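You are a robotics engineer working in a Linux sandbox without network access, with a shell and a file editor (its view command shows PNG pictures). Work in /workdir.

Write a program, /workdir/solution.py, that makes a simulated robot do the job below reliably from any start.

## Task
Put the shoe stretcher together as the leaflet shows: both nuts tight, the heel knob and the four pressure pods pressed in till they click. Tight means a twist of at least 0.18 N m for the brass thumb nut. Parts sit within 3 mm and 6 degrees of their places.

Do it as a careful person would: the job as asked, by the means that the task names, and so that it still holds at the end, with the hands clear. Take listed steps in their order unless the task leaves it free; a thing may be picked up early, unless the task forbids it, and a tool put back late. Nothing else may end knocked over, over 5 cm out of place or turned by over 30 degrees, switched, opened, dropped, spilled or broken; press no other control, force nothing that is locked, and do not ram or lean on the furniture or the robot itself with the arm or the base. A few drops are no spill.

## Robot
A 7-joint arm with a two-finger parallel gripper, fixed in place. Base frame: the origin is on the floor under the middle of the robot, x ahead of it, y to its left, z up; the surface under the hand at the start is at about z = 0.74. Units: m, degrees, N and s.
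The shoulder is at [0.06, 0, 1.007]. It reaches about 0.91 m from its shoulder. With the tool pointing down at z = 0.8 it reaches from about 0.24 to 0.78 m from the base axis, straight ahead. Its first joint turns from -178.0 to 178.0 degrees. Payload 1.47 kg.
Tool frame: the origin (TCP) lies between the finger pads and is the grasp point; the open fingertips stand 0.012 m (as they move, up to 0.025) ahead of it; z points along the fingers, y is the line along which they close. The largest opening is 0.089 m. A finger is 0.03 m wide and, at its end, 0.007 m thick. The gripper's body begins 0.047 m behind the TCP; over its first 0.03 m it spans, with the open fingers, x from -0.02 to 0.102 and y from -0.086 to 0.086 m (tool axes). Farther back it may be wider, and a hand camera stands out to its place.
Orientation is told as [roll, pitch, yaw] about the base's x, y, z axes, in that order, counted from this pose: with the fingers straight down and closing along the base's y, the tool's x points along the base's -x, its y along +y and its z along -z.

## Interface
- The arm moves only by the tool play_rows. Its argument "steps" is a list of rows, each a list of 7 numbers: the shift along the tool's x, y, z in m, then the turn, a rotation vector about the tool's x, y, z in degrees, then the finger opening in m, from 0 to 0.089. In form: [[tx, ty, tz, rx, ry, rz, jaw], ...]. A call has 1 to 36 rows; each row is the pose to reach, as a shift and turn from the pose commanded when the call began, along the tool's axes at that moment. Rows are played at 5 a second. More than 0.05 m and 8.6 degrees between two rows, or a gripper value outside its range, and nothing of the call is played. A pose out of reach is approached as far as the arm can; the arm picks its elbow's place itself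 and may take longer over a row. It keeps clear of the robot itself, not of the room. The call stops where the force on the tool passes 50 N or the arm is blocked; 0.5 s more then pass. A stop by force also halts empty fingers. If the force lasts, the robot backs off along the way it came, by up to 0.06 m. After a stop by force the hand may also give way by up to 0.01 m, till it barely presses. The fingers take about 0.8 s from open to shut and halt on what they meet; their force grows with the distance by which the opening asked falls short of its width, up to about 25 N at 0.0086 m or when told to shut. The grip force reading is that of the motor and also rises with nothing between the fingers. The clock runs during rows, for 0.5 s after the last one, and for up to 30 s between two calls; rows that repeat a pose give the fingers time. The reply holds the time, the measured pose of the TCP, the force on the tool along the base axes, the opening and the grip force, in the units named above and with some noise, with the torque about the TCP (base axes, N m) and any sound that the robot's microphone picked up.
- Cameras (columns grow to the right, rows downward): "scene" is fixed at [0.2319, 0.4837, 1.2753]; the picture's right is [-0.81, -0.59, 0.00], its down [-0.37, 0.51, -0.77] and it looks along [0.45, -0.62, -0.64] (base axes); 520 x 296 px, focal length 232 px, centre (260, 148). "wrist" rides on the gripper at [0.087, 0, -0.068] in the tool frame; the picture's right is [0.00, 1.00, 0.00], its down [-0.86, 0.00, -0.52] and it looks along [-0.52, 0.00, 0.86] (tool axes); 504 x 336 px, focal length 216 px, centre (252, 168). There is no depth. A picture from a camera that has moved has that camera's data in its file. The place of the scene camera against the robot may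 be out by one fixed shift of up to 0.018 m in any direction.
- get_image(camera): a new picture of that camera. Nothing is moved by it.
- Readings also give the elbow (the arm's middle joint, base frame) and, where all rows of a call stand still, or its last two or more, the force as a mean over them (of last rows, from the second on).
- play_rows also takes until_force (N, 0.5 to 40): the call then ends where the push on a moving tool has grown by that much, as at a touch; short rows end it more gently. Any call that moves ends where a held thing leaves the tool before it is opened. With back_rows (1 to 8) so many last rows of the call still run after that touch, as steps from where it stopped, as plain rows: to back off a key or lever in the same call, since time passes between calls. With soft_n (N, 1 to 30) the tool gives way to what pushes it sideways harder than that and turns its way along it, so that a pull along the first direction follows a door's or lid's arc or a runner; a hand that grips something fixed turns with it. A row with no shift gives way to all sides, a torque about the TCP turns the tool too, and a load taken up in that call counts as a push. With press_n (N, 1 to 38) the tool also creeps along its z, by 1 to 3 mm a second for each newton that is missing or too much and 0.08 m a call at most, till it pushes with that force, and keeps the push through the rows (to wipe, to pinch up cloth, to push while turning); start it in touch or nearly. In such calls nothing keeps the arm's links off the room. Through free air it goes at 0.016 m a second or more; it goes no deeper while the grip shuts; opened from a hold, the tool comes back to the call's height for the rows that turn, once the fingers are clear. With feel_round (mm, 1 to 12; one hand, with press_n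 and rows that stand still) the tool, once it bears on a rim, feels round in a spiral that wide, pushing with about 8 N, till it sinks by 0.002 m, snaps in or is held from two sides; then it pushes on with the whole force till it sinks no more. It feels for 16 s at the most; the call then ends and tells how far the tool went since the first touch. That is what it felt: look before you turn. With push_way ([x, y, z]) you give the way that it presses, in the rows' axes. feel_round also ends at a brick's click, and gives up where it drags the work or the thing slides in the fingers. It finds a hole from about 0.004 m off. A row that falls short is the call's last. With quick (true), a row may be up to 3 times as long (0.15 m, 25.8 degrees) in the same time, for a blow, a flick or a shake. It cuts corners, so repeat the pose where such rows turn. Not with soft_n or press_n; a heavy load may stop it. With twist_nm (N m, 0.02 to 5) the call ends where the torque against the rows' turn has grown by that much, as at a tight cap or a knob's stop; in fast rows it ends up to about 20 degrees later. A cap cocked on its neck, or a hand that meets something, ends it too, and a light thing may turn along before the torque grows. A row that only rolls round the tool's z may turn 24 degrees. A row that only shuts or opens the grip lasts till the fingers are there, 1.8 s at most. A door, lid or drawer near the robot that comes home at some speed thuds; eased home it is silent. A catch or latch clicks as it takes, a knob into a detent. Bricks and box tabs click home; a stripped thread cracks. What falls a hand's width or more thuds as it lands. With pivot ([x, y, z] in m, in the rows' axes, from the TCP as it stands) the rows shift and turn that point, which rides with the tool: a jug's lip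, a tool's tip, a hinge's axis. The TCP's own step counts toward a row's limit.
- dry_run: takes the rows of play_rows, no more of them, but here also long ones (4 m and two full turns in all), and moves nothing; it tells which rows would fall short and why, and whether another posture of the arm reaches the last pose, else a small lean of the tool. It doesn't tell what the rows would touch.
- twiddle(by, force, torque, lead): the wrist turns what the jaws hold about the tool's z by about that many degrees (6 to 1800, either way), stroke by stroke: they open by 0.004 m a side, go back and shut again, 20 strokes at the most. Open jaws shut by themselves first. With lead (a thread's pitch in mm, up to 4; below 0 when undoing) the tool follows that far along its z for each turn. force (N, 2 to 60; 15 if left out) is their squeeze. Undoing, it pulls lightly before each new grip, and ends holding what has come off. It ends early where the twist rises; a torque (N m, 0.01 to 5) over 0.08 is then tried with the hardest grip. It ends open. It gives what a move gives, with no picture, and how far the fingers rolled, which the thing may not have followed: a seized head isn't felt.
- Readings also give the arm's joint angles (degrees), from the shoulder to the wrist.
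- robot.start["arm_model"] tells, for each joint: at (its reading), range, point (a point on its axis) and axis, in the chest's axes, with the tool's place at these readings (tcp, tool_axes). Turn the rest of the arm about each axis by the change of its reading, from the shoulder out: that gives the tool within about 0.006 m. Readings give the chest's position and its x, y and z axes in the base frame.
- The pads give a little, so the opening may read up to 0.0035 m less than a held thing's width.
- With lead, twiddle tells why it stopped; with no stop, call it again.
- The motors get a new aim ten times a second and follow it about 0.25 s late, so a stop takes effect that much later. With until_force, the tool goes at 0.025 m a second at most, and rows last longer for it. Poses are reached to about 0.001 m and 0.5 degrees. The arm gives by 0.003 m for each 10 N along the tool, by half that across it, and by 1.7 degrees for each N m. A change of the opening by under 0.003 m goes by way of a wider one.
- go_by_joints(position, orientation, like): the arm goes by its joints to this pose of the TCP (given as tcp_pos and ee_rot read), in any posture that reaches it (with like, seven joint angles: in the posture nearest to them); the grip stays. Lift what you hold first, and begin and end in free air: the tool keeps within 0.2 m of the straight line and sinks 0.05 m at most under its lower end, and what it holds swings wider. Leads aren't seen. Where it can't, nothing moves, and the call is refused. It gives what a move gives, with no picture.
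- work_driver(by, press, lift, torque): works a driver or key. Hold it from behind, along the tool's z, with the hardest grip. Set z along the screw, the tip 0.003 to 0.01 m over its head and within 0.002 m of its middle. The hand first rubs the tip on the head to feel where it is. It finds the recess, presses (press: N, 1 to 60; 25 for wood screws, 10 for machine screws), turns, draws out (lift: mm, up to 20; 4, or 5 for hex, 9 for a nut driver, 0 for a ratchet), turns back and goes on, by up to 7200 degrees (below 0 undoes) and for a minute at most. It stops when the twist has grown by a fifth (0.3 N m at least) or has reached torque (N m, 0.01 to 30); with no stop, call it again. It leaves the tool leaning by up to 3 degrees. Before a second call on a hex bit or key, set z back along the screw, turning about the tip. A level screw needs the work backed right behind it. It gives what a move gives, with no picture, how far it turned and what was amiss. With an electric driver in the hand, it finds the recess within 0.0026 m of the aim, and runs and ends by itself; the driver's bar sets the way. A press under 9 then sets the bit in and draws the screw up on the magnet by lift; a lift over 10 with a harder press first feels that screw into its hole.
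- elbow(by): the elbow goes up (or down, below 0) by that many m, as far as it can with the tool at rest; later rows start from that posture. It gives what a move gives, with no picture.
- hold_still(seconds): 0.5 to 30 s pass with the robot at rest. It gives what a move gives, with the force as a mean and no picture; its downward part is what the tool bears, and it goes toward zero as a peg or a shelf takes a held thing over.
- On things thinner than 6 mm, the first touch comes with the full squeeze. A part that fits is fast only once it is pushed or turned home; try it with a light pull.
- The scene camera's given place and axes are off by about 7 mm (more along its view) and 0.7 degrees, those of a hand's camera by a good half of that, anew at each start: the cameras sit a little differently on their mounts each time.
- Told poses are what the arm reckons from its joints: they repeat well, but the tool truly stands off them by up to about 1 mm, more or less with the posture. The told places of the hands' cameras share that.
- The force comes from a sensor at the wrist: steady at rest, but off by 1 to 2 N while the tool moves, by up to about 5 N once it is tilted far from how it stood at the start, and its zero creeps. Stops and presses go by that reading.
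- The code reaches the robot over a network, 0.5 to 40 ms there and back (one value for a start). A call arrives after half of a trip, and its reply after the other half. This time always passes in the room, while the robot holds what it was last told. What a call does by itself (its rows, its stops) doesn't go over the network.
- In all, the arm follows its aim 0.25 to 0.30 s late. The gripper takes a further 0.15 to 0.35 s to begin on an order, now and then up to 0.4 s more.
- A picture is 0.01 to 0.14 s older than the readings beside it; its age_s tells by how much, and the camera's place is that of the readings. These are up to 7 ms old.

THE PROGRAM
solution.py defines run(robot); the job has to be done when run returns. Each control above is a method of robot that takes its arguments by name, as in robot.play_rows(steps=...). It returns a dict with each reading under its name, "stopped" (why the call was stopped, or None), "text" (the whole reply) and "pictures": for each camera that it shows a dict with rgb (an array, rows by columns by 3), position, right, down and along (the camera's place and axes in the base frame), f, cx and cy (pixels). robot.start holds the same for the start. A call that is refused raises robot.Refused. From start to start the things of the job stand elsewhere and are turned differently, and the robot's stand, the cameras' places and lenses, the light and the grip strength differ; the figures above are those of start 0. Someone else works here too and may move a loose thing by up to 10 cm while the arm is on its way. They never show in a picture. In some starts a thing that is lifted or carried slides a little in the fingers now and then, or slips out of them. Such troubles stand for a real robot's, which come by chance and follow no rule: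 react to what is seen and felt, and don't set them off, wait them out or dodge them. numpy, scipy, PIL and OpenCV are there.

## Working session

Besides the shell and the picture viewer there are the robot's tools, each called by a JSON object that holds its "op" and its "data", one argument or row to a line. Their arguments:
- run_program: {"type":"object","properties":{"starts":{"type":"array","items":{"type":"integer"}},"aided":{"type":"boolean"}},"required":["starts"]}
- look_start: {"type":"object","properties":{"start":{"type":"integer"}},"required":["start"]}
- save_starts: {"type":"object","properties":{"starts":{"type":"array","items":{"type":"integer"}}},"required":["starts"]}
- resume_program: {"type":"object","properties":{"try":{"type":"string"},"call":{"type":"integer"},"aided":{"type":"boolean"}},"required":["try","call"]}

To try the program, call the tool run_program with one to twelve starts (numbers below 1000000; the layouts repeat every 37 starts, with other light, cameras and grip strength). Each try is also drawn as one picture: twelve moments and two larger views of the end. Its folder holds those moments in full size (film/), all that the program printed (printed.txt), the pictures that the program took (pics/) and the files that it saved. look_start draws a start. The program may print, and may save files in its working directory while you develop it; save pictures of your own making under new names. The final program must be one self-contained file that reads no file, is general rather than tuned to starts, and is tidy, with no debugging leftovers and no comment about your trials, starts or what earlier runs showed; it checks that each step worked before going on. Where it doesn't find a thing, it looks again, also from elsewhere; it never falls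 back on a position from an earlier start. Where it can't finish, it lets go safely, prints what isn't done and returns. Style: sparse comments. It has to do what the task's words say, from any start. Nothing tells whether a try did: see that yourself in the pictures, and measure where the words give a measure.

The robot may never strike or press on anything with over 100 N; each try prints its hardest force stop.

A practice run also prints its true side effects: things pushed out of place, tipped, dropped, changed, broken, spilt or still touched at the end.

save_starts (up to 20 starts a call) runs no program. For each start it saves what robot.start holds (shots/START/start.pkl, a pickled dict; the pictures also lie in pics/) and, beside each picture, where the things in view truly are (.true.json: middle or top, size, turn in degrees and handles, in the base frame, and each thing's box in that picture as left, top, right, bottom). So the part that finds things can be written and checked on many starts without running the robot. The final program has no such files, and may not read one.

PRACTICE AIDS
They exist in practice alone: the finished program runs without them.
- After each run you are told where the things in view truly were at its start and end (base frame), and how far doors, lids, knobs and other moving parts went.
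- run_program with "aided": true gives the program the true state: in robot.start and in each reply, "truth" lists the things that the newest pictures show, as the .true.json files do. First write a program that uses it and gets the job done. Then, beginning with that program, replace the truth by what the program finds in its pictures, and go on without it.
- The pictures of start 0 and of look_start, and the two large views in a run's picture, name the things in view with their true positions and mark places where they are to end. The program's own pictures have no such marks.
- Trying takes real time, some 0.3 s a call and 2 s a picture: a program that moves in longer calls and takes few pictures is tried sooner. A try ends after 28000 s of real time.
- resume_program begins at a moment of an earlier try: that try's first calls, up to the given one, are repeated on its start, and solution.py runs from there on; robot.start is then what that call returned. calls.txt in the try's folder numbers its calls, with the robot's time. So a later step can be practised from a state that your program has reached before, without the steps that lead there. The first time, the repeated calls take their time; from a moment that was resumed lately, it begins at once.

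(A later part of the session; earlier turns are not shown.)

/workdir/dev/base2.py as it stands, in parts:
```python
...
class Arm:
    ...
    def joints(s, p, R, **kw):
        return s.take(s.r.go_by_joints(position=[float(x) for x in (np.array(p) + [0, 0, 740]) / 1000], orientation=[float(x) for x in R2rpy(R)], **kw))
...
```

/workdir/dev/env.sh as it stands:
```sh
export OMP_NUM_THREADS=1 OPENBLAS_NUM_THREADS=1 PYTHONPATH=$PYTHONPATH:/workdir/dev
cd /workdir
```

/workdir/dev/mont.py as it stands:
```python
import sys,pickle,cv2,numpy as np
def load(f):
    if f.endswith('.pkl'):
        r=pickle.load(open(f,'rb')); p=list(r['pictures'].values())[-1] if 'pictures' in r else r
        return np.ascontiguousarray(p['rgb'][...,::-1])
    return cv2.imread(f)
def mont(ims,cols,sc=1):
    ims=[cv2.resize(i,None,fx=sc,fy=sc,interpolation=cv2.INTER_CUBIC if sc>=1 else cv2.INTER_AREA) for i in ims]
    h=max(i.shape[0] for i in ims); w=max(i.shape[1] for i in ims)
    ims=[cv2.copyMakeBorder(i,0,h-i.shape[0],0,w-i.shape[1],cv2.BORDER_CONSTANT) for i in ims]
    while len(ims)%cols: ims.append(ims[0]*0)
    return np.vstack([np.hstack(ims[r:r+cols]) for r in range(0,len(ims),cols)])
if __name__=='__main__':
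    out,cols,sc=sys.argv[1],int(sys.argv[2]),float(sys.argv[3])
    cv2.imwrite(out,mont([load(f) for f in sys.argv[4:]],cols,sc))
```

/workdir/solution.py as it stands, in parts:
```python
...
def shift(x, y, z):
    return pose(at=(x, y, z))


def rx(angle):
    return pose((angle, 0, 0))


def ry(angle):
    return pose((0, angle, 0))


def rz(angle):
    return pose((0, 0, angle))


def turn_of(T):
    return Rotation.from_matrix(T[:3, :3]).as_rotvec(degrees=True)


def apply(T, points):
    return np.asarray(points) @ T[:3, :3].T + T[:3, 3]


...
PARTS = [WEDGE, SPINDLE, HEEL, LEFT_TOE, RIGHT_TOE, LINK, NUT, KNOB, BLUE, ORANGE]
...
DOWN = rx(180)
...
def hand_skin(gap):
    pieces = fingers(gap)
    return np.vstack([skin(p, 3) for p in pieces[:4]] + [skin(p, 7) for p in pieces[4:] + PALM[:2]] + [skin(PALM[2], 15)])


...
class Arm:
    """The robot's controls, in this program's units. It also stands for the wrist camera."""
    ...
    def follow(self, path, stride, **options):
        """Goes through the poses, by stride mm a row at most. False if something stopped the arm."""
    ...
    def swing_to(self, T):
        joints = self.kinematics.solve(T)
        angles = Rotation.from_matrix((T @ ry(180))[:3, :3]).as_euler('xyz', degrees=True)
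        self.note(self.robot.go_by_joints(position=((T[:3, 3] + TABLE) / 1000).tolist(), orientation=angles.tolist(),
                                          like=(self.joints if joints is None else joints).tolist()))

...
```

{"op": "run_program", "data": {
  "starts": [1,5,6,7,9,13,14,15,16,17,18,19],
  "aided": true
}}

```text
start 1: the program ran to its end; ended at 1145 s after 546 calls; force stops 0; side effects: none; picture: runs/015_start1/film.png
truly, at the start (base frame, m): stretcher bed middle [0.269, 0.422, 0.776], turned 135.0 degrees; brass wedge middle [0.172, 0.749, 0.753], turned 121.0 degrees; screw spindle middle [0.361, 0.538, 0.76], turned -54.0 degrees; heel block middle [0.024, 0.49, 0.762], turned 29.0 degrees; hinge link middle [0.596, 0.38, 0.754], turned -66.0 degrees; left toe block middle [0.105, 0.628, 0.758], turned -61.0 degrees; right toe block middle [0.044, 0.572, 0.758], turned -41.0 degrees; brass thumb nut middle [0.575, 0.271, 0.745], turned 104.0 degrees; blue pressure pod middle [0.648, 0.09, 0.75], turned 108.0 degrees; orange pressure pod middle [0.533, 0.322, 0.75], turned -163.0 degrees; brass thumb nut middle [0.526, 0.229, 0.745], turned -101.0 degrees; heel knob middle [0.668, 0.431, 0.751], turned -49.0 degrees; pod rack middle [0.483, 0.13, 0.747], turned -45.0 degrees; link rest middle [0.596, 0.38, 0.745], turned -66.0 degrees
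truly, at the end (base frame, m): stretcher bed middle [0.269, 0.422, 0.776], turned 135.0 degrees; brass wedge middle [0.217, 0.475, 0.768], turned 135.0 degrees; screw spindle middle [0.313, 0.378, 0.773], turned 135.0 degrees; heel block middle [0.341, 0.35, 0.777], turned 135.0 degrees; hinge link middle [0.252, 0.439, 0.794], turned -45.0 degrees; left toe block middle [0.191, 0.46, 0.773], turned 135.0 degrees; right toe block middle [0.232, 0.501, 0.773], turned 134.0 degrees; brass thumb nut middle [0.271, 0.457, 0.803], turned 86.0 degrees; blue pressure pod middle [0.24, 0.489, 0.794], turned 90.0 degrees; orange pressure pod middle [0.209, 0.512, 0.794], turned 169.0 degrees; brass thumb nut middle [0.234, 0.421, 0.803], turned 4.0 degrees; blue pressure pod middle [0.203, 0.452, 0.794], turned 85.0 degrees; orange pressure pod middle [0.181, 0.483, 0.794], turned 136.0 degrees; heel knob middle [0.34, 0.351, 0.804], turned 72.0 degrees; spindle rest middle [0.359, 0.54, 0.752], turned -54.0 degrees; link rest middle [0.596, 0.38, 0.745], turned -66.0 degrees
time 1144.8 pics 158 setbacks 1

start 5: the program ran to its end; ended at 1064 s after 488 calls; force stops 0; side effects: none; picture: runs/015_start5/film.png
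truly, at the start (base frame, m): stretcher bed middle [0.493, -0.145, 0.776], turned -86.0 degrees; brass wedge middle [0.616, 0.083, 0.753], turned -71.0 degrees; screw spindle middle [0.646, -0.149, 0.76], turned -77.0 degrees; heel block middle [0.706, 0.204, 0.762], turned -2.0 degrees; hinge link middle [0.489, -0.448, 0.754], turned -86.0 degrees; left toe block middle [0.487, 0.174, 0.758], turned -116.0 degrees; right toe block middle [0.349, 0.158, 0.758], turned -76.0 degrees; brass thumb nut middle [0.545, -0.36, 0.745], turned 157.0 degrees; blue pressure pod middle [0.4, -0.549, 0.75], turned -37.0 degrees; orange pressure pod middle [0.373, -0.052, 0.75], turned -110.0 degrees; brass thumb nut middle [0.365, -0.252, 0.745], turned 165.0 degrees; blue pressure pod middle [0.319, -0.248, 0.75], turned 136.0 degrees; orange pressure pod middle [0.326, -0.597, 0.75], turned -176.0 degrees; heel knob middle [0.588, -0.447, 0.751], turned 95.0 degrees; pod rack middle [0.383, -0.45, 0.747], turned -90.0 degrees; link rest middle [0.489, -0.448, 0.745], turned -86.0 degrees
truly, at the end (base frame, m): stretcher bed middle [0.493, -0.145, 0.776], turned -86.0 degrees; brass wedge middle [0.498, -0.221, 0.768], turned -87.0 degrees; screw spindle middle [0.49, -0.084, 0.773], turned -86.0 degrees; heel block middle [0.487, -0.043, 0.777], turned -86.0 degrees; hinge link middle [0.495, -0.17, 0.794], turned -85.0 degrees; left toe block middle [0.528, -0.226, 0.773], turned -86.0 degrees; right toe block middle [0.471, -0.229, 0.773], turned -86.0 degrees; brass thumb nut middle [0.469, -0.171, 0.803], turned 153.0 degrees; blue pressure pod middle [0.473, -0.215, 0.794], turned -26.0 degrees; brass thumb nut middle [0.521, -0.168, 0.803], turned 151.0 degrees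; heel knob middle [0.487, -0.046, 0.804], turned 120.0 degrees; spindle rest middle [0.646, -0.146, 0.752], turned -76.0 degrees; leaflet middle [0.889, -0.151, 0.873], turned -106.0 degrees
time 1064.5 pics 138 setbacks 0

start 6: the program ran to its end; ended at 996 s after 490 calls; force stops 0; side effects: none; picture: runs/015_start6/film.png
truly, at the start (base frame, m): stretcher bed middle [0.318, 0.353, 0.776], turned 134.0 degrees; brass wedge middle [0.416, 0.399, 0.753], turned 100.0 degrees; screw spindle middle [0.485, 0.499, 0.76], turned -49.0 degrees; heel block middle [0.375, 0.499, 0.762], turned 97.0 degrees; hinge link middle [0.716, 0.386, 0.754], turned -46.0 degrees; left toe block middle [0.232, 0.632, 0.758], turned -41.0 degrees; right toe block middle [0.124, 0.626, 0.758], turned -45.0 degrees; brass thumb nut middle [0.649, 0.433, 0.745], turned 16.0 degrees; blue pressure pod middle [0.61, 0.38, 0.75], turned -44.0 degrees; orange pressure pod middle [0.624, 0.341, 0.75], turned -47.0 degrees; brass thumb nut middle [0.68, 0.056, 0.745], turned 117.0 degrees; blue pressure pod middle [0.581, 0.151, 0.756], turned 25.0 degrees; orange pressure pod middle [0.582, 0.284, 0.75], turned 169.0 degrees; heel knob middle [0.518, 0.302, 0.751], turned 154.0 degrees
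truly, at the end (base frame, m): stretcher bed middle [0.318, 0.353, 0.776], turned 134.0 degrees; brass wedge middle [0.266, 0.407, 0.768], turned 134.0 degrees; screw spindle middle [0.362, 0.309, 0.773], turned 135.0 degrees; heel block middle [0.389, 0.28, 0.777], turned 134.0 degrees; hinge link middle [0.301, 0.37, 0.794], turned -46.0 degrees; left toe block middle [0.24, 0.392, 0.773], turned 134.0 degrees; right toe block middle [0.282, 0.433, 0.773], turned 134.0 degrees; brass thumb nut middle [0.282, 0.352, 0.803], turned 14.0 degrees; blue pressure pod middle [0.252, 0.384, 0.794], turned 4.0 degrees; orange pressure pod middle [0.259, 0.443, 0.794], turned -34.0 degrees; brass thumb nut middle [0.32, 0.389, 0.803], turned 101.0 degrees; blue pressure pod middle [0.289, 0.42, 0.794], turned 15.0 degrees; orange pressure pod middle [0.23, 0.415, 0.794], turned -141.0 degrees; heel knob middle [0.387, 0.281, 0.804], turned 152.0 degrees; spindle rest middle [0.483, 0.501, 0.752], turned -48.0 degrees; pod rack middle [0.503, 0.143, 0.747], turned -30.0 degrees
time 996.4 pics 139 setbacks 0

start 7: the program ran to its end; ended at 1060 s after 545 calls; force stops 0; side effects: none; picture: runs/015_start7/film.png
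truly, at the start (base frame, m): stretcher bed middle [0.341, 0.407, 0.776], turned -49.0 degrees; brass wedge middle [0.102, 0.743, 0.753], turned -49.0 degrees; screw spindle middle [0.439, 0.489, 0.76], turned -39.0 degrees; heel block middle [0.178, 0.364, 0.762], turned -144.0 degrees; hinge link middle [0.523, 0.28, 0.754], turned -46.0 degrees; left toe block middle [0.194, 0.667, 0.758], turned -38.0 degrees; right toe block middle [0.035, 0.547, 0.758], turned -70.0 degrees; brass thumb nut middle [0.783, 0.398, 0.745], turned -170.0 degrees; blue pressure pod middle [0.343, 0.17, 0.75], turned 168.0 degrees; orange pressure pod middle [0.725, 0.1, 0.75], turned 77.0 degrees; brass thumb nut middle [0.65, 0.306, 0.745], turned -65.0 degrees; blue pressure pod middle [0.313, 0.232, 0.75], turned 15.0 degrees; orange pressure pod middle [0.579, 0.137, 0.75], turned 177.0 degrees; heel knob middle [0.581, 0.226, 0.751], turned 141.0 degrees; spindle rest middle [0.436, 0.491, 0.752], turned -39.0 degrees
truly, at the end (base frame, m): stretcher bed middle [0.342, 0.407, 0.776], turned -49.0 degrees; brass wedge middle [0.391, 0.35, 0.768], turned -49.0 degrees; screw spindle middle [0.301, 0.454, 0.773], turned -49.0 degrees; heel block middle [0.275, 0.484, 0.777], turned -49.0 degrees; hinge link middle [0.357, 0.389, 0.794], turned -49.0 degrees; left toe block middle [0.418, 0.364, 0.773], turned -48.0 degrees; right toe block middle [0.374, 0.326, 0.773], turned -49.0 degrees; brass thumb nut middle [0.338, 0.372, 0.803], turned 161.0 degrees; blue pressure pod middle [0.367, 0.339, 0.794], turned -140.0 degrees; brass thumb nut middle [0.377, 0.406, 0.803], turned -74.0 degrees; blue pressure pod middle [0.406, 0.373, 0.794], turned 18.0 degrees; orange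 pressure pod middle [0.427, 0.341, 0.794], turned 142.0 degrees; heel knob middle [0.276, 0.483, 0.804], turned 179.0 degrees; spindle rest middle [0.436, 0.491, 0.752], turned -39.0 degrees; link rest middle [0.523, 0.28, 0.745], turned -46.0 degrees
time 1060.3 pics 156 setbacks 0

start 9: the program ran to its end; ended at 1464 s after 748 calls; force stops 0; side effects: none; picture: runs/015_start9/film.png
truly, at the start (base frame, m): stretcher bed middle [0.371, -0.042, 0.776], turned 107.0 degrees; brass wedge middle [0.657, 0.097, 0.753], turned 8.0 degrees; screw spindle middle [0.564, -0.071, 0.76], turned -80.0 degrees; heel block middle [0.594, 0.206, 0.762], turned 80.0 degrees; hinge link middle [0.439, -0.415, 0.754], turned -77.0 degrees; left toe block middle [0.437, 0.248, 0.758], turned -87.0 degrees; right toe block middle [0.34, 0.259, 0.758], turned -66.0 degrees; brass thumb nut middle [0.585, -0.305, 0.745], turned 106.0 degrees; blue pressure pod middle [0.234, -0.257, 0.75], turned -173.0 degrees; orange pressure pod middle [0.369, -0.54, 0.75], turned 116.0 degrees; brass thumb nut middle [0.416, -0.342, 0.745], turned -44.0 degrees; blue pressure pod middle [0.514, -0.259, 0.75], turned -121.0 degrees; orange pressure pod middle [0.6, -0.248, 0.75], turned -104.0 degrees; heel knob middle [0.292, -0.246, 0.751], turned 66.0 degrees; pod rack middle [0.333, -0.4, 0.747], turned -90.0 degrees; link rest middle [0.439, -0.415, 0.745], turned -77.0 degrees
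truly, at the end (base frame, m): stretcher bed middle [0.371, -0.042, 0.776], turned 107.0 degrees; brass wedge middle [0.35, 0.03, 0.768], turned 107.0 degrees; screw spindle middle [0.39, -0.101, 0.773], turned 107.0 degrees; heel block middle [0.401, -0.139, 0.777], turned 107.0 degrees; hinge link middle [0.364, -0.018, 0.794], turned -73.0 degrees; left toe block middle [0.32, 0.029, 0.773], turned 107.0 degrees; right toe block middle [0.375, 0.045, 0.773], turned 107.0 degrees; brass thumb nut middle [0.389, -0.011, 0.803], turned 106.0 degrees; blue pressure pod middle [0.327, 0.016, 0.794], turned -173.0 degrees; orange pressure pod middle [0.369, -0.54, 0.75], turned 116.0 degrees; brass thumb nut middle [0.34, -0.026, 0.803], turned -99.0 degrees; blue pressure pod middle [0.377, 0.03, 0.794], turned -140.0 degrees; orange pressure pod middle [0.501, -0.31, 0.748], turned 179.0 degrees; link rest middle [0.439, -0.415, 0.745], turned -77.0 degrees; pod rack middle [0.333, -0.4, 0.747], turned -90.0 degrees; leaflet middle [0.747, -0.196, 0.873], turned -92.0 degrees
Not done: orange pod, orange pod. It stopped because the fingers met something.
time 1464.2 pics 224 setbacks 5

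start 13: the program ran to its end; ended at 1074 s after 540 calls; force stops 0; side effects: none; picture: runs/015_start13/film.png
truly, at the start (base frame, m): stretcher bed middle [0.449, 0.034, 0.776], turned -65.0 degrees; brass wedge middle [0.679, 0.032, 0.753], turned -109.0 degrees; screw spindle middle [0.61, -0.038, 0.76], turned -87.0 degrees; heel block middle [0.604, 0.359, 0.762], turned 59.0 degrees; hinge link middle [0.66, -0.292, 0.754], turned -74.0 degrees; left toe block middle [0.501, 0.347, 0.758], turned -90.0 degrees; right toe block middle [0.335, 0.335, 0.758], turned -72.0 degrees; brass thumb nut middle [0.613, -0.405, 0.745], turned -116.0 degrees; blue pressure pod middle [0.582, -0.356, 0.75], turned -50.0 degrees; orange pressure pod middle [0.581, -0.255, 0.75], turned 50.0 degrees; brass thumb nut middle [0.271, -0.181, 0.745], turned 19.0 degrees; blue pressure pod middle [0.495, -0.364, 0.75], turned -123.0 degrees; orange pressure pod middle [0.541, -0.251, 0.75], turned -147.0 degrees; heel knob middle [0.626, -0.232, 0.751], turned 86.0 degrees; spindle rest middle [0.609, -0.035, 0.752], turned -87.0 degrees; pod rack middle [0.438, -0.267, 0.747], turned -102.0 degrees
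truly, at the end (base frame, m): stretcher bed middle [0.448, 0.034, 0.776], turned -66.0 degrees; brass wedge middle [0.48, -0.035, 0.768], turned -65.0 degrees; screw spindle middle [0.424, 0.09, 0.773], turned -65.0 degrees; heel block middle [0.406, 0.127, 0.777], turned -65.0 degrees; hinge link middle [0.458, 0.012, 0.794], turned -66.0 degrees; left toe block middle [0.509, -0.029, 0.773], turned -66.0 degrees; right toe block middle [0.456, -0.053, 0.773], turned -66.0 degrees; brass thumb nut middle [0.435, 0.001, 0.803], turned -107.0 degrees; blue pressure pod middle [0.452, -0.039, 0.794], turned -46.0 degrees; orange pressure pod middle [0.473, -0.071, 0.794], turned 61.0 degrees; brass thumb nut middle [0.482, 0.023, 0.803], turned 29.0 degrees; blue pressure pod middle [0.501, -0.017, 0.794], turned 114.0 degrees; orange pressure pod middle [0.511, -0.055, 0.794], turned -155.0 degrees; heel knob middle [0.407, 0.125, 0.804], turned 111.0 degrees; spindle rest middle [0.611, -0.034, 0.752], turned -86.0 degrees
time 1074.4 pics 160 setbacks 2

start 14: the program ran to its end; ended at 35 s after 22 calls; force stops 0; side effects: none; picture: runs/015_start14/film.png
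truly, at the start (base frame, m): stretcher bed middle [0.379, -0.046, 0.776], turned -66.0 degrees; brass wedge middle [0.58, 0.325, 0.753], turned -52.0 degrees; screw spindle middle [0.543, -0.094, 0.76], turned -90.0 degrees; heel block middle [0.247, 0.239, 0.762], turned -8.0 degrees; hinge link middle [0.504, -0.455, 0.754], turned -118.0 degrees; left toe block middle [0.429, 0.246, 0.758], turned -68.0 degrees; right toe block middle [0.328, 0.265, 0.758], turned -99.0 degrees; brass thumb nut middle [0.567, -0.273, 0.745], turned 14.0 degrees; blue pressure pod middle [0.34, -0.289, 0.75], turned -7.0 degrees; orange pressure pod middle [0.481, -0.25, 0.75], turned -170.0 degrees; brass thumb nut middle [0.369, -0.513, 0.745], turned 38.0 degrees; blue pressure pod middle [0.429, -0.4, 0.75], turned 42.0 degrees; orange pressure pod middle [0.604, -0.337, 0.75], turned -57.0 degrees; pod rack middle [0.333, -0.4, 0.747], turned -90.0 degrees; link rest middle [0.504, -0.455, 0.745], turned -118.0 degrees; spindle rest middle [0.542, -0.091, 0.752], turned -90.0 degrees
truly, at the end (base frame, m): stretcher bed middle [0.379, -0.046, 0.776], turned -66.0 degrees; brass wedge middle [0.58, 0.325, 0.753], turned -52.0 degrees; screw spindle middle [0.543, -0.094, 0.76], turned -90.0 degrees; heel block middle [0.247, 0.239, 0.762], turned -8.0 degrees; hinge link middle [0.504, -0.455, 0.754], turned -118.0 degrees; left toe block middle [0.429, 0.246, 0.758], turned -68.0 degrees; right toe block middle [0.328, 0.265, 0.758], turned -99.0 degrees; brass thumb nut middle [0.567, -0.273, 0.745], turned 14.0 degrees; blue pressure pod middle [0.34, -0.289, 0.75], turned -7.0 degrees; orange pressure pod middle [0.481, -0.25, 0.75], turned -170.0 degrees; brass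 thumb nut middle [0.369, -0.513, 0.745], turned 38.0 degrees; blue pressure pod middle [0.429, -0.4, 0.75], turned 42.0 degrees; orange pressure pod middle [0.604, -0.337, 0.75], turned -57.0 degrees; heel knob middle [0.255, -0.416, 0.751], turned 112.0 degrees; pod rack middle [0.333, -0.4, 0.747], turned -90.0 degrees
Not done: wedge, spindle, heel block, left toe block, right toe block, link, thumb nut, thumb nut, heel knob, blue pod, blue pod, orange pod, orange pod. It stopped because the stretcher bed is not to be made out.
time 35.2 pics 10 setbacks 1

start 15: the program ran to its end; ended at 35 s after 22 calls; force stops 0; side effects: none; picture: runs/015_start15/film.png
truly, at the start (base frame, m): stretcher bed middle [0.49, -0.048, 0.776], turned -90.0 degrees; brass wedge middle [0.377, 0.051, 0.753], turned 41.0 degrees; screw spindle middle [0.597, -0.048, 0.76], turned -91.0 degrees; heel block middle [0.683, 0.067, 0.762], turned -54.0 degrees; hinge link middle [0.552, -0.365, 0.754], turned -90.0 degrees; left toe block middle [0.61, 0.192, 0.758], turned -85.0 degrees; right toe block middle [0.469, 0.24, 0.758], turned -76.0 degrees; brass thumb nut middle [0.356, -0.129, 0.745], turned -7.0 degrees; blue pressure pod middle [0.613, -0.237, 0.75], turned 74.0 degrees; orange pressure pod middle [0.336, -0.255, 0.75], turned 46.0 degrees; brass thumb nut middle [0.388, -0.204, 0.745], turned -84.0 degrees; blue pressure pod middle [0.571, -0.281, 0.75], turned 176.0 degrees; orange pressure pod middle [0.519, -0.244, 0.75], turned 68.0 degrees; heel knob middle [0.682, -0.246, 0.751], turned -101.0 degrees; spindle rest middle [0.597, -0.045, 0.752], turned -91.0 degrees
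truly, at the end (base frame, m): stretcher bed middle [0.49, -0.048, 0.776], turned -90.0 degrees; brass wedge middle [0.377, 0.051, 0.753], turned 41.0 degrees; screw spindle middle [0.597, -0.048, 0.76], turned -91.0 degrees; heel block middle [0.683, 0.067, 0.762], turned -54.0 degrees; hinge link middle [0.552, -0.365, 0.754], turned -90.0 degrees; left toe block middle [0.61, 0.192, 0.758], turned -85.0 degrees; right toe block middle [0.469, 0.24, 0.758], turned -76.0 degrees; brass thumb nut middle [0.356, -0.129, 0.745], turned -7.0 degrees; blue pressure pod middle [0.613, -0.237, 0.75], turned 74.0 degrees; orange pressure pod middle [0.336, -0.255, 0.75], turned 46.0 degrees; brass thumb nut middle [0.388, -0.204, 0.745], turned -84.0 degrees; blue pressure pod middle [0.571, -0.281, 0.75], turned 176.0 degrees; orange pressure pod middle [0.519, -0.244, 0.75], turned 68.0 degrees; heel knob middle [0.682, -0.246, 0.751], turned -101.0 degrees; pod rack middle [0.383, -0.35, 0.747], turned -90.0 degrees
Not done: wedge, spindle, heel block, left toe block, right toe block, link, thumb nut, thumb nut, heel knob, blue pod, blue pod, orange pod, orange pod. It stopped because the stretcher bed is not to be made out.
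time 34.7 pics 10 setbacks 1

start 16: the program ran to its end; ended at 1168 s after 592 calls; force stops 0; side effects: none; picture: runs/015_start16/film.png
truly, at the start (base frame, m): stretcher bed middle [0.415, -0.124, 0.776], turned 96.0 degrees; brass wedge middle [0.518, 0.112, 0.753], turned 175.0 degrees; screw spindle middle [0.612, -0.075, 0.76], turned -94.0 degrees; heel block middle [0.558, 0.196, 0.762], turned 161.0 degrees; hinge link middle [0.64, -0.424, 0.754], turned -124.0 degrees; left toe block middle [0.481, 0.263, 0.758], turned -92.0 degrees; right toe block middle [0.395, 0.22, 0.758], turned -98.0 degrees; brass thumb nut middle [0.546, -0.544, 0.745], turned 151.0 degrees; blue pressure pod middle [0.44, -0.539, 0.75], turned -63.0 degrees; brass thumb nut middle [0.543, -0.199, 0.745], turned -68.0 degrees; blue pressure pod middle [0.65, -0.355, 0.75], turned 133.0 degrees; orange pressure pod middle [0.594, -0.278, 0.75], turned -147.0 degrees; spindle rest middle [0.612, -0.072, 0.752], turned -94.0 degrees
truly, at the end (base frame, m): stretcher bed middle [0.415, -0.124, 0.776], turned 96.0 degrees; brass wedge middle [0.407, -0.05, 0.768], turned 96.0 degrees; screw spindle middle [0.421, -0.185, 0.773], turned 96.0 degrees; heel block middle [0.425, -0.226, 0.777], turned 96.0 degrees; hinge link middle [0.412, -0.101, 0.794], turned -85.0 degrees; left toe block middle [0.378, -0.045, 0.773], turned 95.0 degrees; right toe block middle [0.435, -0.04, 0.773], turned 95.0 degrees; brass thumb nut middle [0.438, -0.098, 0.803], turned 134.0 degrees; blue pressure pod middle [0.434, -0.054, 0.794], turned -63.0 degrees; orange pressure pod middle [0.424, -0.017, 0.794], turned 15.0 degrees; brass thumb nut middle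 [0.387, -0.103, 0.803], turned -81.0 degrees; blue pressure pod middle [0.382, -0.059, 0.794], turned 110.0 degrees; orange pressure pod middle [0.385, -0.021, 0.794], turned -170.0 degrees; heel knob middle [0.425, -0.224, 0.804], turned -80.0 degrees; spindle rest middle [0.612, -0.072, 0.752], turned -94.0 degrees; pod rack middle [0.383, -0.4, 0.747], turned -90.0 degrees
time 1168.1 pics 173 setbacks 0

start 17: the program ran to its end; ended at 34 s after 22 calls; force stops 0; side effects: none; picture: runs/015_start17/film.png
truly, at the start (base frame, m): stretcher bed middle [0.459, -0.088, 0.776], turned -77.0 degrees; brass wedge middle [0.293, 0.24, 0.753], turned -105.0 degrees; screw spindle middle [0.599, 0.011, 0.76], turned -93.0 degrees; heel block middle [0.744, 0.291, 0.762], turned 162.0 degrees; hinge link middle [0.607, -0.292, 0.754], turned -93.0 degrees; left toe block middle [0.501, 0.252, 0.758], turned -82.0 degrees; right toe block middle [0.4, 0.293, 0.758], turned -81.0 degrees; brass thumb nut middle [0.708, -0.136, 0.745], turned -39.0 degrees; orange pressure pod middle [0.54, -0.325, 0.75], turned 67.0 degrees; brass thumb nut middle [0.315, -0.192, 0.745], turned -71.0 degrees; blue pressure pod middle [0.632, -0.408, 0.75], turned 111.0 degrees; heel knob middle [0.56, -0.371, 0.751], turned 164.0 degrees; spindle rest middle [0.599, 0.014, 0.752], turned -93.0 degrees; pod rack middle [0.383, -0.35, 0.747], turned -90.0 degrees; link rest middle [0.607, -0.292, 0.745], turned -93.0 degrees
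truly, at the end (base frame, m): stretcher bed middle [0.459, -0.088, 0.776], turned -77.0 degrees; brass wedge middle [0.293, 0.24, 0.753], turned -105.0 degrees; screw spindle middle [0.599, 0.011, 0.76], turned -93.0 degrees; heel block middle [0.744, 0.291, 0.762], turned 162.0 degrees; hinge link middle [0.607, -0.292, 0.754], turned -93.0 degrees; left toe block middle [0.501, 0.252, 0.758], turned -82.0 degrees; right toe block middle [0.4, 0.293, 0.758], turned -81.0 degrees; brass thumb nut middle [0.708, -0.136, 0.745], turned -39.0 degrees; blue pressure pod middle [0.393, -0.501, 0.75], turned 42.0 degrees; orange pressure pod middle [0.54, -0.325, 0.75], turned 67.0 degrees; brass thumb nut middle [0.315, -0.192, 0.745], turned -71.0 degrees; orange pressure pod middle [0.303, -0.382, 0.75], turned -177.0 degrees; heel knob middle [0.56, -0.371, 0.751], turned 164.0 degrees; pod rack middle [0.383, -0.35, 0.747], turned -90.0 degrees
Not done: wedge, spindle, heel block, left toe block, right toe block, link, thumb nut, thumb nut, heel knob, blue pod, blue pod, orange pod, orange pod. It stopped because the stretcher bed is not to be made out.
time 34.2 pics 10 setbacks 1

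start 18: the program ran to its end; ended at 1080 s after 544 calls; force stops 0; side effects: none; picture: runs/015_start18/film.png
truly, at the start (base frame, m): stretcher bed middle [0.455, 0.3, 0.776], turned -49.0 degrees; brass wedge middle [0.271, 0.263, 0.753], turned -131.0 degrees; screw spindle middle [0.573, 0.339, 0.76], turned -41.0 degrees; heel block middle [0.254, 0.683, 0.762], turned 168.0 degrees; hinge link middle [0.748, 0.238, 0.754], turned -14.0 degrees; left toe block middle [0.239, 0.582, 0.758], turned -38.0 degrees; right toe block middle [0.228, 0.449, 0.758], turned -11.0 degrees; brass thumb nut middle [0.443, 0.159, 0.745], turned -174.0 degrees; blue pressure pod middle [0.606, 0.13, 0.75], turned 167.0 degrees; orange pressure pod middle [0.44, 0.057, 0.75], turned -10.0 degrees; brass thumb nut middle [0.396, 0.198, 0.745], turned -145.0 degrees; blue pressure pod middle [0.667, 0.097, 0.75], turned -53.0 degrees; heel knob middle [0.796, 0.185, 0.751], turned -88.0 degrees; pod rack middle [0.589, 0.024, 0.747], turned -45.0 degrees; spindle rest middle [0.57, 0.341, 0.752], turned -41.0 degrees
truly, at the end (base frame, m): stretcher bed middle [0.455, 0.3, 0.776], turned -49.0 degrees; brass wedge middle [0.504, 0.244, 0.768], turned -48.0 degrees; screw spindle middle [0.414, 0.346, 0.773], turned -49.0 degrees; heel block middle [0.388, 0.376, 0.777], turned -49.0 degrees; hinge link middle [0.471, 0.281, 0.794], turned -49.0 degrees; left toe block middle [0.531, 0.257, 0.773], turned -49.0 degrees; right toe block middle [0.488, 0.219, 0.773], turned -48.0 degrees; brass thumb nut middle [0.451, 0.265, 0.803], turned 166.0 degrees; blue pressure pod middle [0.519, 0.266, 0.794], turned 135.0 degrees; orange pressure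 pod middle [0.539, 0.234, 0.794], turned -29.0 degrees; brass thumb nut middle [0.49, 0.299, 0.803], turned -164.0 degrees; blue pressure pod middle [0.48, 0.232, 0.794], turned -83.0 degrees; orange pressure pod middle [0.51, 0.208, 0.794], turned -36.0 degrees; heel knob middle [0.389, 0.375, 0.804], turned -74.0 degrees; leaflet middle [0.581, 0.595, 0.873], turned -43.0 degrees; spindle rest middle [0.57, 0.341, 0.752], turned -41.0 degrees
time 1079.7 pics 160 setbacks 0

start 19: the program ran to its end; ended at 1074 s after 529 calls; force stops 0; side effects: none; picture: runs/015_start19/film.png
truly, at the start (base frame, m): stretcher bed middle [0.432, 0.291, 0.776], turned 131.0 degrees; brass wedge middle [0.344, 0.507, 0.753], turned 137.0 degrees; screw spindle middle [0.536, 0.379, 0.76], turned -43.0 degrees; heel block middle [0.523, 0.506, 0.762], turned 101.0 degrees; hinge link middle [0.744, 0.18, 0.754], turned -47.0 degrees; left toe block middle [0.219, 0.52, 0.758], turned -70.0 degrees; right toe block middle [0.127, 0.4, 0.758], turned -33.0 degrees; brass thumb nut middle [0.65, -0.1, 0.745], turned 109.0 degrees; blue pressure pod middle [0.433, 0.128, 0.75], turned -57.0 degrees; orange pressure pod middle [0.79, 0.289, 0.75], turned -35.0 degrees; brass thumb nut middle [0.682, 0.221, 0.745], turned -47.0 degrees; blue pressure pod middle [0.398, 0.168, 0.75], turned -10.0 degrees; orange pressure pod middle [0.638, 0.142, 0.75], turned 51.0 degrees; heel knob middle [0.674, 0.352, 0.751], turned 174.0 degrees; pod rack middle [0.589, 0.024, 0.747], turned -45.0 degrees; spindle rest middle [0.533, 0.38, 0.752], turned -43.0 degrees
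truly, at the end (base frame, m): stretcher bed middle [0.432, 0.291, 0.776], turned 131.0 degrees; brass wedge middle [0.382, 0.348, 0.768], turned 131.0 degrees; screw spindle middle [0.472, 0.245, 0.773], turned 131.0 degrees; heel block middle [0.499, 0.214, 0.777], turned 130.0 degrees; hinge link middle [0.416, 0.31, 0.794], turned -49.0 degrees; left toe block middle [0.355, 0.334, 0.773], turned 131.0 degrees; right toe block middle [0.4, 0.373, 0.773], turned 131.0 degrees; brass thumb nut middle [0.436, 0.327, 0.803], turned 149.0 degrees; blue pressure pod middle [0.407, 0.36, 0.794], turned -101.0 degrees; orange pressure pod middle [0.377, 0.385, 0.794], turned -13.0 degrees; brass thumb nut middle [0.396, 0.292, 0.803], turned -39.0 degrees; blue pressure pod middle [0.367, 0.325, 0.794], turned -46.0 degrees; orange pressure pod middle [0.347, 0.358, 0.794], turned 99.0 degrees; heel knob middle [0.498, 0.215, 0.804], turned 164.0 degrees; spindle rest middle [0.534, 0.381, 0.752], turned -42.0 degrees; pod rack middle [0.589, 0.024, 0.747], turned -45.0 degrees
time 1073.8 pics 158 setbacks 0
```

```bash
cd /workdir; awk '/======== orange/{f=1} f' runs/015_start9/log.txt | grep -v -E 'track_bed' | cut -c1-175 | head -90
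```

```text
 951.8 c388 #112  bring ======== orange pod
 959.0 c394 #115    inspect -> [ 600. -248.   10.] 170 orange pod [ 600. -249.   14.] t180 q0.91  
 959.0 c394 #115   find -> [ 600.3 -248.5   14.1] yaw 179.0 tilt 180.0 q0.91 TRUE d[-0.3  0.5 -4.1] yaw -104.0 tilt 0 
 959.0 c394 #115   plan -> w16 (-15, 0)>(75, 0) at [-10.4  -0.   23.5] g29,29 regrasp [ 500.  -340.     7.8] yaw -120.0 tilt 90.0 
 972.6 c403 #117   pick -> gap 15.5 off [-2.6  0.3  1. ] [-0.3 -0.1 -0.2] 
 976.9 c405 #118   measure_hold -> True q0.33 TRUE d[-1.9 -2.6  2. ] yaw 150.0 tilt 90 
 979.5 c406 #118     ~ [ 510.7 -322.    32.4] g15.5 stopped in row 10: touch 
 979.5 c406 #118   release at [-315.3  -44.8   13.5] yaw -139.2 tilt 90.0 F[ 1.5  0.3 -0.6]
 989.0 c414 #121    inspect -> [ 500. -340.   14.] 170 orange pod [ 510. -322.   11.] t151 q0.93  
 989.0 c414 #121   find -> [ 510.  -321.8   10.8] yaw 61.0 tilt 151.0 q0.93 TRUE d[ 0.  -0.2  0.2] yaw 85.0 tilt 151 
 989.0 c414 #121   plan -> w16 (61, 0)>(0, 0) at [-8.5  0.  19. ] g29,29 regrasp [ 500.  -310.     7.8] yaw 90.0 tilt 90.0 
1007.1 c423 #123   pick -> gap 16.1 off [-0.   0.   0.2] [0.  0.2 0.1] 
1013.1 c425 #124   measure_hold -> True q0.71 TRUE d[-0.4  0.6  0.1] yaw 3.0 tilt 90 
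1016.2 c426 #124     ~ [ 499.9 -319.2   26.9] g16.1 stopped in row 12: touch 
1016.2 c426 #124   release at [-304.6  -42.     7.7] yaw -24.8 tilt 89.9 F[-0.1 -0.6 -0.3]
1024.3 c434 #127    inspect -> [ 500. -311.    8.] 170 orange pod [ 501. -310.    8.] t90 q0.88  
1024.3 c434 #127   find -> [ 500.7 -310.1    7.8] yaw 90.2 tilt 90.0 q0.88 TRUE d[0.3 0.1 0.2] yaw 1.0 tilt 90 
1024.3 c434 #127   plan -> w16 (75, 0)>(-15, 0) at [-9.6  0.  26.4] g29,29 SEAT 
1031.2 c437 #128      ~ [ 500.3 -287.8   31.6] g28.8 stopped in row 12: touch 
1031.2 c437 #128    !! pick Setback the fingers met something
1031.2 c437 #128   recover 
1039.1 c444 #131    inspect -> [ 501. -310.    8.] 170 orange pod [ 501. -310.    8.] t90 q0.86  
1039.1 c444 #131   find -> [ 500.6 -310.3    7.8] yaw 90.3 tilt 90.0 q0.86 TRUE d[0.4 0.3 0.2] yaw 1.0 tilt 90 
1039.1 c444 #131   plan -> w16 (75, 0)>(-15, 0) at [-9.6  0.  26.4] g29,29 SEAT 
1046.3 c447 #132      ~ [ 500.3 -287.2   31.5] g28.8 stopped in row 12: touch 
1046.3 c447 #132    !! pick Setback the fingers met something
1046.3 c447 #132   recover 
1054.2 c454 #135    inspect -> [ 501. -310.    8.] 170 orange pod [ 501. -310.    8.] t90 q0.88  
1054.2 c454 #135   find -> [ 500.6 -310.2    7.8] yaw 90.4 tilt 90.0 q0.88 TRUE d[0.4 0.2 0.2] yaw 1.0 tilt 90 
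1054.2 c454 #135   plan -> w16 (0, 0)>(38, 0) at [-13.5  -0.   19. ] g29,29 regrasp [ 500.  -310.     7.8] yaw 30.0 tilt 52.0 
1069.8 c463 #137   pick -> gap 15.5 off [-0.  -0.1  0.2] [-0.  -0.4  0.1] 
1073.0 c465 #138   measure_hold -> True q0.73 TRUE d[0.7 0.1 0.8] yaw 15.0 tilt 52 
1076.2 c466 #138     ~ [ 499.2 -310.5   31.2] g15.5 stopped in row 12: touch 
1076.2 c466 #138   release at [-295.7  -37.6    1.3] yaw -76.8 tilt 52.0 F[ 0.1 -0.9  0. ]
1084.5 c474 #141    inspect -> [ 500. -310.    8.] 170 orange pod [ 505. -308.    8.] t90 q0.91  
1084.5 c474 #141   find -> [ 504.6 -307.5    7.8] yaw 30.3 tilt 90.0 q0.91 TRUE d[0.4 0.5 0.2] yaw -60.0 tilt 90 
1084.5 c474 #141   plan -> w16 (0, 0)>(38, 0) at [-13.5  -0.   19. ] g29,29 regrasp [ 500.  -310.     7.8] yaw 30.0 tilt 52.0 
1094.0 c481 #143   pick -> gap 16.1 off [-1.   0.2 -0.1] [0.2 0.1 0. ] 
1096.6 c483 #144   measure_hold -> True q0.78 TRUE d[0.7 0.1 1. ] yaw 7.0 tilt 52 
1099.6 c484 #144   release at [-295.6  -37.5    1.1] yaw -77.0 tilt 51.7 F[ 0.  -1.  -0.4]
1108.1 c492 #147    inspect -> [ 500. -310.    8.] 170 orange pod [ 507. -311.    8.] t90 q0.91  
1108.1 c492 #147   find -> [ 506.9 -311.5    7.8] yaw 28.5 tilt 90.0 q0.91 TRUE d[0.1 0.5 0.2] yaw 119.0 tilt 90 
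1108.1 c492 #147   plan -> w16 (-35, 0)>(3, 0) at [ 6.8 -0.  24.4] g29,29 regrasp [ 500.  -310.     7.8] yaw 30.0 tilt 52.0 
1120.4 c501 #149   pick -> gap 16.1 off [-1.9  0.   1.6] [ 0.1 -0.2 -0.1] 
1122.8 c503 #150   measure_hold -> True q0.77 TRUE d[1.4 1.  1.2] yaw 60.0 tilt 52 
1125.9 c504 #150   release at [-296.1  -37.1    0.6] yaw -77.0 tilt 51.9 F[ 0.1 -1.  -0.4]
1134.1 c512 #153    inspect -> [ 500. -310.    7.] 170 orange pod [ 507. -311.    8.] t90 q0.93  
1134.1 c512 #153   find -> [ 506.6 -311.1    7.8] yaw 25.4 tilt 90.0 q0.93 TRUE d[0.4 0.1 0.2] yaw 116.0 tilt 90 
1134.1 c512 #153   plan -> w16 (0, 0)>(0, 0) at [-1.5 -0.  19. ] g29,29 regrasp [ 500.  -310.     7.8] yaw 90.0 tilt 90.0 
1145.6 c521 #155   pick -> gap 16.1 off [0.4 0.2 0.5] [ 0.1 -0.3 -0.1] 
1148.7 c523 #156   measure_hold -> True q0.67 TRUE d[0.  0.  0.8] yaw 180.0 tilt 90 
1151.8 c524 #156     ~ [ 500.  -308.8   27.2] g16.1 stopped in row 12: touch 
1151.8 c524 #156   release at [-303.9  -42.6    7.7] yaw -16.8 tilt 89.9 F[ 0.3 -0.9 -0.3]
1159.9 c532 #159    inspect -> [ 500. -310.    8.] 170 orange pod [ 500. -310.    8.] t90 q0.91  
1159.9 c532 #159   find -> [ 499.6 -309.8    7.8] yaw 89.4 tilt 90.0 q0.91 TRUE d[ 0.4 -0.2  0.2] yaw -180.0 tilt 90 
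1159.9 c532 #159   plan -> w16 (30, 0)>(-8, 0) at [-6.7  0.  24.2] g29,29 regrasp [ 500.  -310.     7.8] yaw 120.0 tilt 52.0 
1176.3 c541 #161   pick -> gap 15.5 off [-0.   0.3 -0.9] [ 0.2 -0.1  0.5] 
1178.9 c543 #162   measure_hold -> True q0.70 TRUE d[ 1.3 -0.3  0.4] yaw 179.0 tilt 52 
1182.0 c544 #162   release at [-301.7  -47.     0.9] yaw 13.4 tilt 51.8 F[ 0.  -1.3 -0.6]
1190.0 c552 #165    inspect -> [ 500. -310.    7.] 170 orange pod [ 498. -306.    8.] t90 q0.89  
1190.0 c552 #165   find -> [ 497.9 -306.5    7.8] yaw 120.7 tilt 90.0 q0.89 TRUE d[0.1 0.5 0.2] yaw -149.0 tilt 90 
1190.0 c552 #165   plan -> w16 (0, 0)>(38, 0) at [-13.5  -0.   19. ] g29,29 regrasp [ 500.  -310.     7.8] yaw 30.0 tilt 52.0 
1206.3 c561 #167   pick -> gap 15.5 off [-1.3  0.   0.2] [ 0.  -0.1 -0.3] 
1210.1 c563 #168   measure_hold -> True q0.80 TRUE d[1.3 0.5 1.7] yaw 87.0 tilt 52 
1213.3 c564 #168     ~ [ 499.9 -310.5   31.1] g15.5 stopped in row 12: touch 
1213.3 c564 #168   release at [-296.2  -37.2    0.4] yaw -76.7 tilt 52.0 F[ 0.1 -1.3 -0.5]
1221.6 c572 #171    inspect -> [ 500. -310.    7.] 170 orange pod [ 505. -308.    8.] t90 q0.92  
1221.6 c572 #171   find -> [ 504.6 -307.8    7.8] yaw 28.4 tilt 90.0 q0.92 TRUE d[ 0.4 -0.2  0.2] yaw 119.0 tilt 90 
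1221.6 c572 #171   plan -> w16 (0, 0)>(0, 0) at [ 6.5 -0.  19. ] g29,29 regrasp [ 500.  -310.     7.8] yaw 90.0 tilt 90.0 
1233.7 c581 #173   pick -> gap 16.1 off [-0.6  0.3 -0.1] [-0.   0.2 -0.4] 
1236.8 c583 #174   measure_hold -> True q0.70 TRUE d[-0.   0.2  0.3] yaw 179.0 tilt 90 
1239.6 c584 #174   release at [-305.   -41.9    7.8] yaw -17.2 tilt 89.9 F[-0.2 -1.1 -0.6]
1247.7 c592 #177    inspect -> [ 500. -311.    8.] 170 orange pod [ 500. -311.    8.] t90 q0.91  
1247.7 c592 #177   find -> [ 499.7 -310.9    7.8] yaw 88.4 tilt 90.0 q0.91 TRUE d[ 0.3 -0.1  0.2] yaw 179.0 tilt 90 
1247.7 c592 #177   plan -> w16 (75, 0)>(-15, 0) at [-9.6  0.  26.4] g29,29 SEAT 
1258.1 c595 #178      ~ [ 500.5 -288.1   32.4] g28.5 stopped in row 12: touch 
1258.1 c595 #178    !! pick Setback the fingers met something
1258.1 c595 #178   recover 
1266.2 c602 #181    inspect -> [ 500. -311.    8.] 170 orange pod [ 500. -311.    8.] t90 q0.88  
1266.2 c602 #181   find -> [ 499.5 -310.7    7.8] yaw 88.2 tilt 90.0 q0.88 TRUE d[ 0.5 -0.3  0.2] yaw 179.0 tilt 90 
1266.2 c602 #181   plan -> w16 (0, 0)>(0, 0) at [-0.5  0.  19. ] g29,29 regrasp [ 500.  -310.     7.8] yaw 90.0 tilt 90.0 
1276.9 c610 #183   pick -> gap 16.1 off [0.3 0.1 0. ] [0. 0. 0.] 
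1278.3 c612 #184   measure_hold -> True q0.77 TRUE d[ 0.4  0.4 -0.1] yaw -179.0 tilt 90 
1281.5 c613 #184     ~ [ 500.3 -310.1   26.8] g16.1 stopped in row 12: touch 
1281.5 c613 #184   release at [-304.   -42.4    7.8] yaw -93.0 tilt 90.0 F[-0.1 -1.1 -0.7]
1289.5 c621 #187    inspect -> [ 500. -310.    8.] 170 orange pod [ 500. -310.    8.] t90 q0.88  
1289.5 c621 #187   find -> [ 499.9 -309.7    7.8] yaw 89.7 tilt 90.0 q0.88 TRUE d[ 0.1 -0.3  0.2] yaw -179.0 tilt 90 
1289.5 c621 #187   plan -> w16 (0, 0)>(0, 0) at [-10.5   0.   19. ] g29,29 regrasp [ 500.  -310.     7.8] yaw 90.0 tilt 90.0 
1300.9 c630 #189   pick -> gap 15.5 off [ 0.5  0.3 -0.5] [ 0.3 -0.1  0.1] 
1302.3 c632 #190   measure_hold -> True q0.74 TRUE d[0.9 0.2 1.1] yaw -180.0 tilt 90 
```

```bash
cd /workdir; . dev/env.sh; cat > dev/g8.py <<'E'
exec(open('/workdir/dev/lib.py').read())
for sh in PARTS:
    P=np.random.default_rng(0).uniform(sh.points.min(0),sh.points.max(0),(40000,3)); ins=np.zeros(len(P),bool)
    for pl in sh.planes: ins|=(P@pl[:,:3].T+pl[:,3]).max(1)<0
    c=P[ins].mean(0); out=[]
    for R in sh.rests:
        Q=apply(R,sh.points); S=Q[Q[:,2]<.6][:,:2]; C=apply(R,c)
        try: m=-(ConvexHull(S).equations@np.r_[C[:2],1]).max()
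        except Exception: m=0
        out.append(f'{turn_of(R).round()} x{min(C[0]-S[:,0].min(),S[:,0].max()-C[0]):.1f} m{m:.1f} h{C[2]:.0f}')
    print(sh.name,c,out)
E
python dev/g8.py; cat > dev/x_touch.py <<'E'
def run(robot):
    arm = Arm(robot); arm.jaw = 30
    base = shift(600, 430, 0) @ rz(20)
    arm.swing_to(shift(0, 0, 130) @ base @ DOWN)
    for pitch, roll in [(45, 0), (55, 0), (62, 0), (68, 0), (75, 0), (82, 0), (90, 0), (60, 25), (60, -25), (30, 40), (0, 45), (0, -45), (0, 0)]:
        R = base @ ry(-pitch) @ DOWN @ rx(0)
        R = base @ rx(roll) @ ry(-pitch) @ DOWN
        arm.follow([shift(0, 0, 110) @ R], 20)
        arm.follow([shift(0, 0, 75) @ R], 5, until_force=3)
        arm.follow([shift(0, 0, 5) @ R], 1.5, until_force=2.5)
        P = apply(arm.T, hand_skin(30)); k = P[:, 2].argmin()
        print(pitch, roll, arm.T[:3, 3].round(1), arm.stopped[:40], arm.force, 'model low', P[k, 2].round(1), hand_skin(30)[k].round(), arm.joints.round())
        r = robot.hold_still(seconds=0.5); print('    ', r['force'], r['moment'])
        if pitch in (75, 90): robot.get_image(camera='scene')
        arm.follow([shift(0, 0, 110) @ R], 20)
E
cat dev/src/*.py dev/x_touch.py > solution.py
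```

```text
wedge [ 0.49 -0.03 11.71] ['[0. 0. 0.] x19.5 m8.0 h12', '[  0. 180.   0.] x19.5 m8.0 h15', '[90.  0.  0.] x12.5 m11.7 h8', '[-90.  -0.  -0.] x12.5 m11.7 h8', '[ -0. -90.  -0.] x11.7 m8.0 h20', '[ 0. 90.  0.] x11.7 m3.8 h20']
spindle [-72.36   0.04  -0.03] ['[0. 2. 0.] x31.6 m0.1 h12']
heel block [ 0.42 -0.14 22.32] ['[0. 0. 0.] x19.7 m19.7 h22', '[  0. 180.   0.] x15.5 m15.5 h23', '[ 0. 92.  0.] x2.0 m2.0 h21', '[92.  0.  0.] x5.8 m0.9 h26', '[-92.  -0.  -0.] x5.8 m0.9 h27', '[ -0. -92.  -0.] x1.8 m1.8 h27']
left toe block [48.32  0.17 17.09] ['[0. 0. 0.] x62.3 m17.2 h17', '[  0. 180.   0.] x57.6 m13.3 h19', '[90.  0.  0.] x62.3 m17.1 h17', '[-96.  -0.  -0.] x-12.3 m0.0 h23', '[ -0. -90.  -0.] x17.1 m17.1 h62']
right toe block [48.3  -0.27 17.06] ['[0. 0. 0.] x62.3 m17.3 h17', '[  0. 180.   0.] x57.6 m13.2 h19', '[-90.  -0.  -0.] x62.3 m17.1 h17', '[96.  0.  0.] x-12.3 m0.0 h23', '[ -0. -90.  -0.] x17.1 m17.1 h62']
link [ 0.29 -0.05  3.48] ['[0. 0. 0.] x38.5 m11.6 h3']
thumb nut [ 0.04 -0.06  5.36] ['[0. 0. 0.] x12.7 m12.5 h5', '[ 0. 90.  0.] x5.4 m0.0 h13']
heel knob [ 0.04 -0.04 15.57] ['[0. 0. 0.] x1.7 m1.6 h16', '[  0. 180.   0.] x7.6 m7.5 h7', '[ 0. 64.  0.] x2.5 m2.5 h9', '[ 0. 90.  0.] x1.9 m1.9 h10', '[ 0. 58.  0.] x-2.9 m-2.9 h10']
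blue pod [ 0.07 -0.03 13.06] ['[0. 0. 0.] x1.6 m1.6 h13', '[  0. 180.   0.] x3.9 m3.9 h8', '[ 0. 42.  0.] x4.0 m2.6 h11', '[ 0. 90.  0.] x2.5 m2.5 h10']
orange pod [ 0.06 -0.02 12.91] ['[0. 0. 0.] x1.6 m1.6 h13', '[  0. 180.   0.] x3.3 m3.3 h8', '[ 0. 52.  0.] x0.7 m0.7 h9', '[ 0. 90.  0.] x3.1 m2.4 h8']
```

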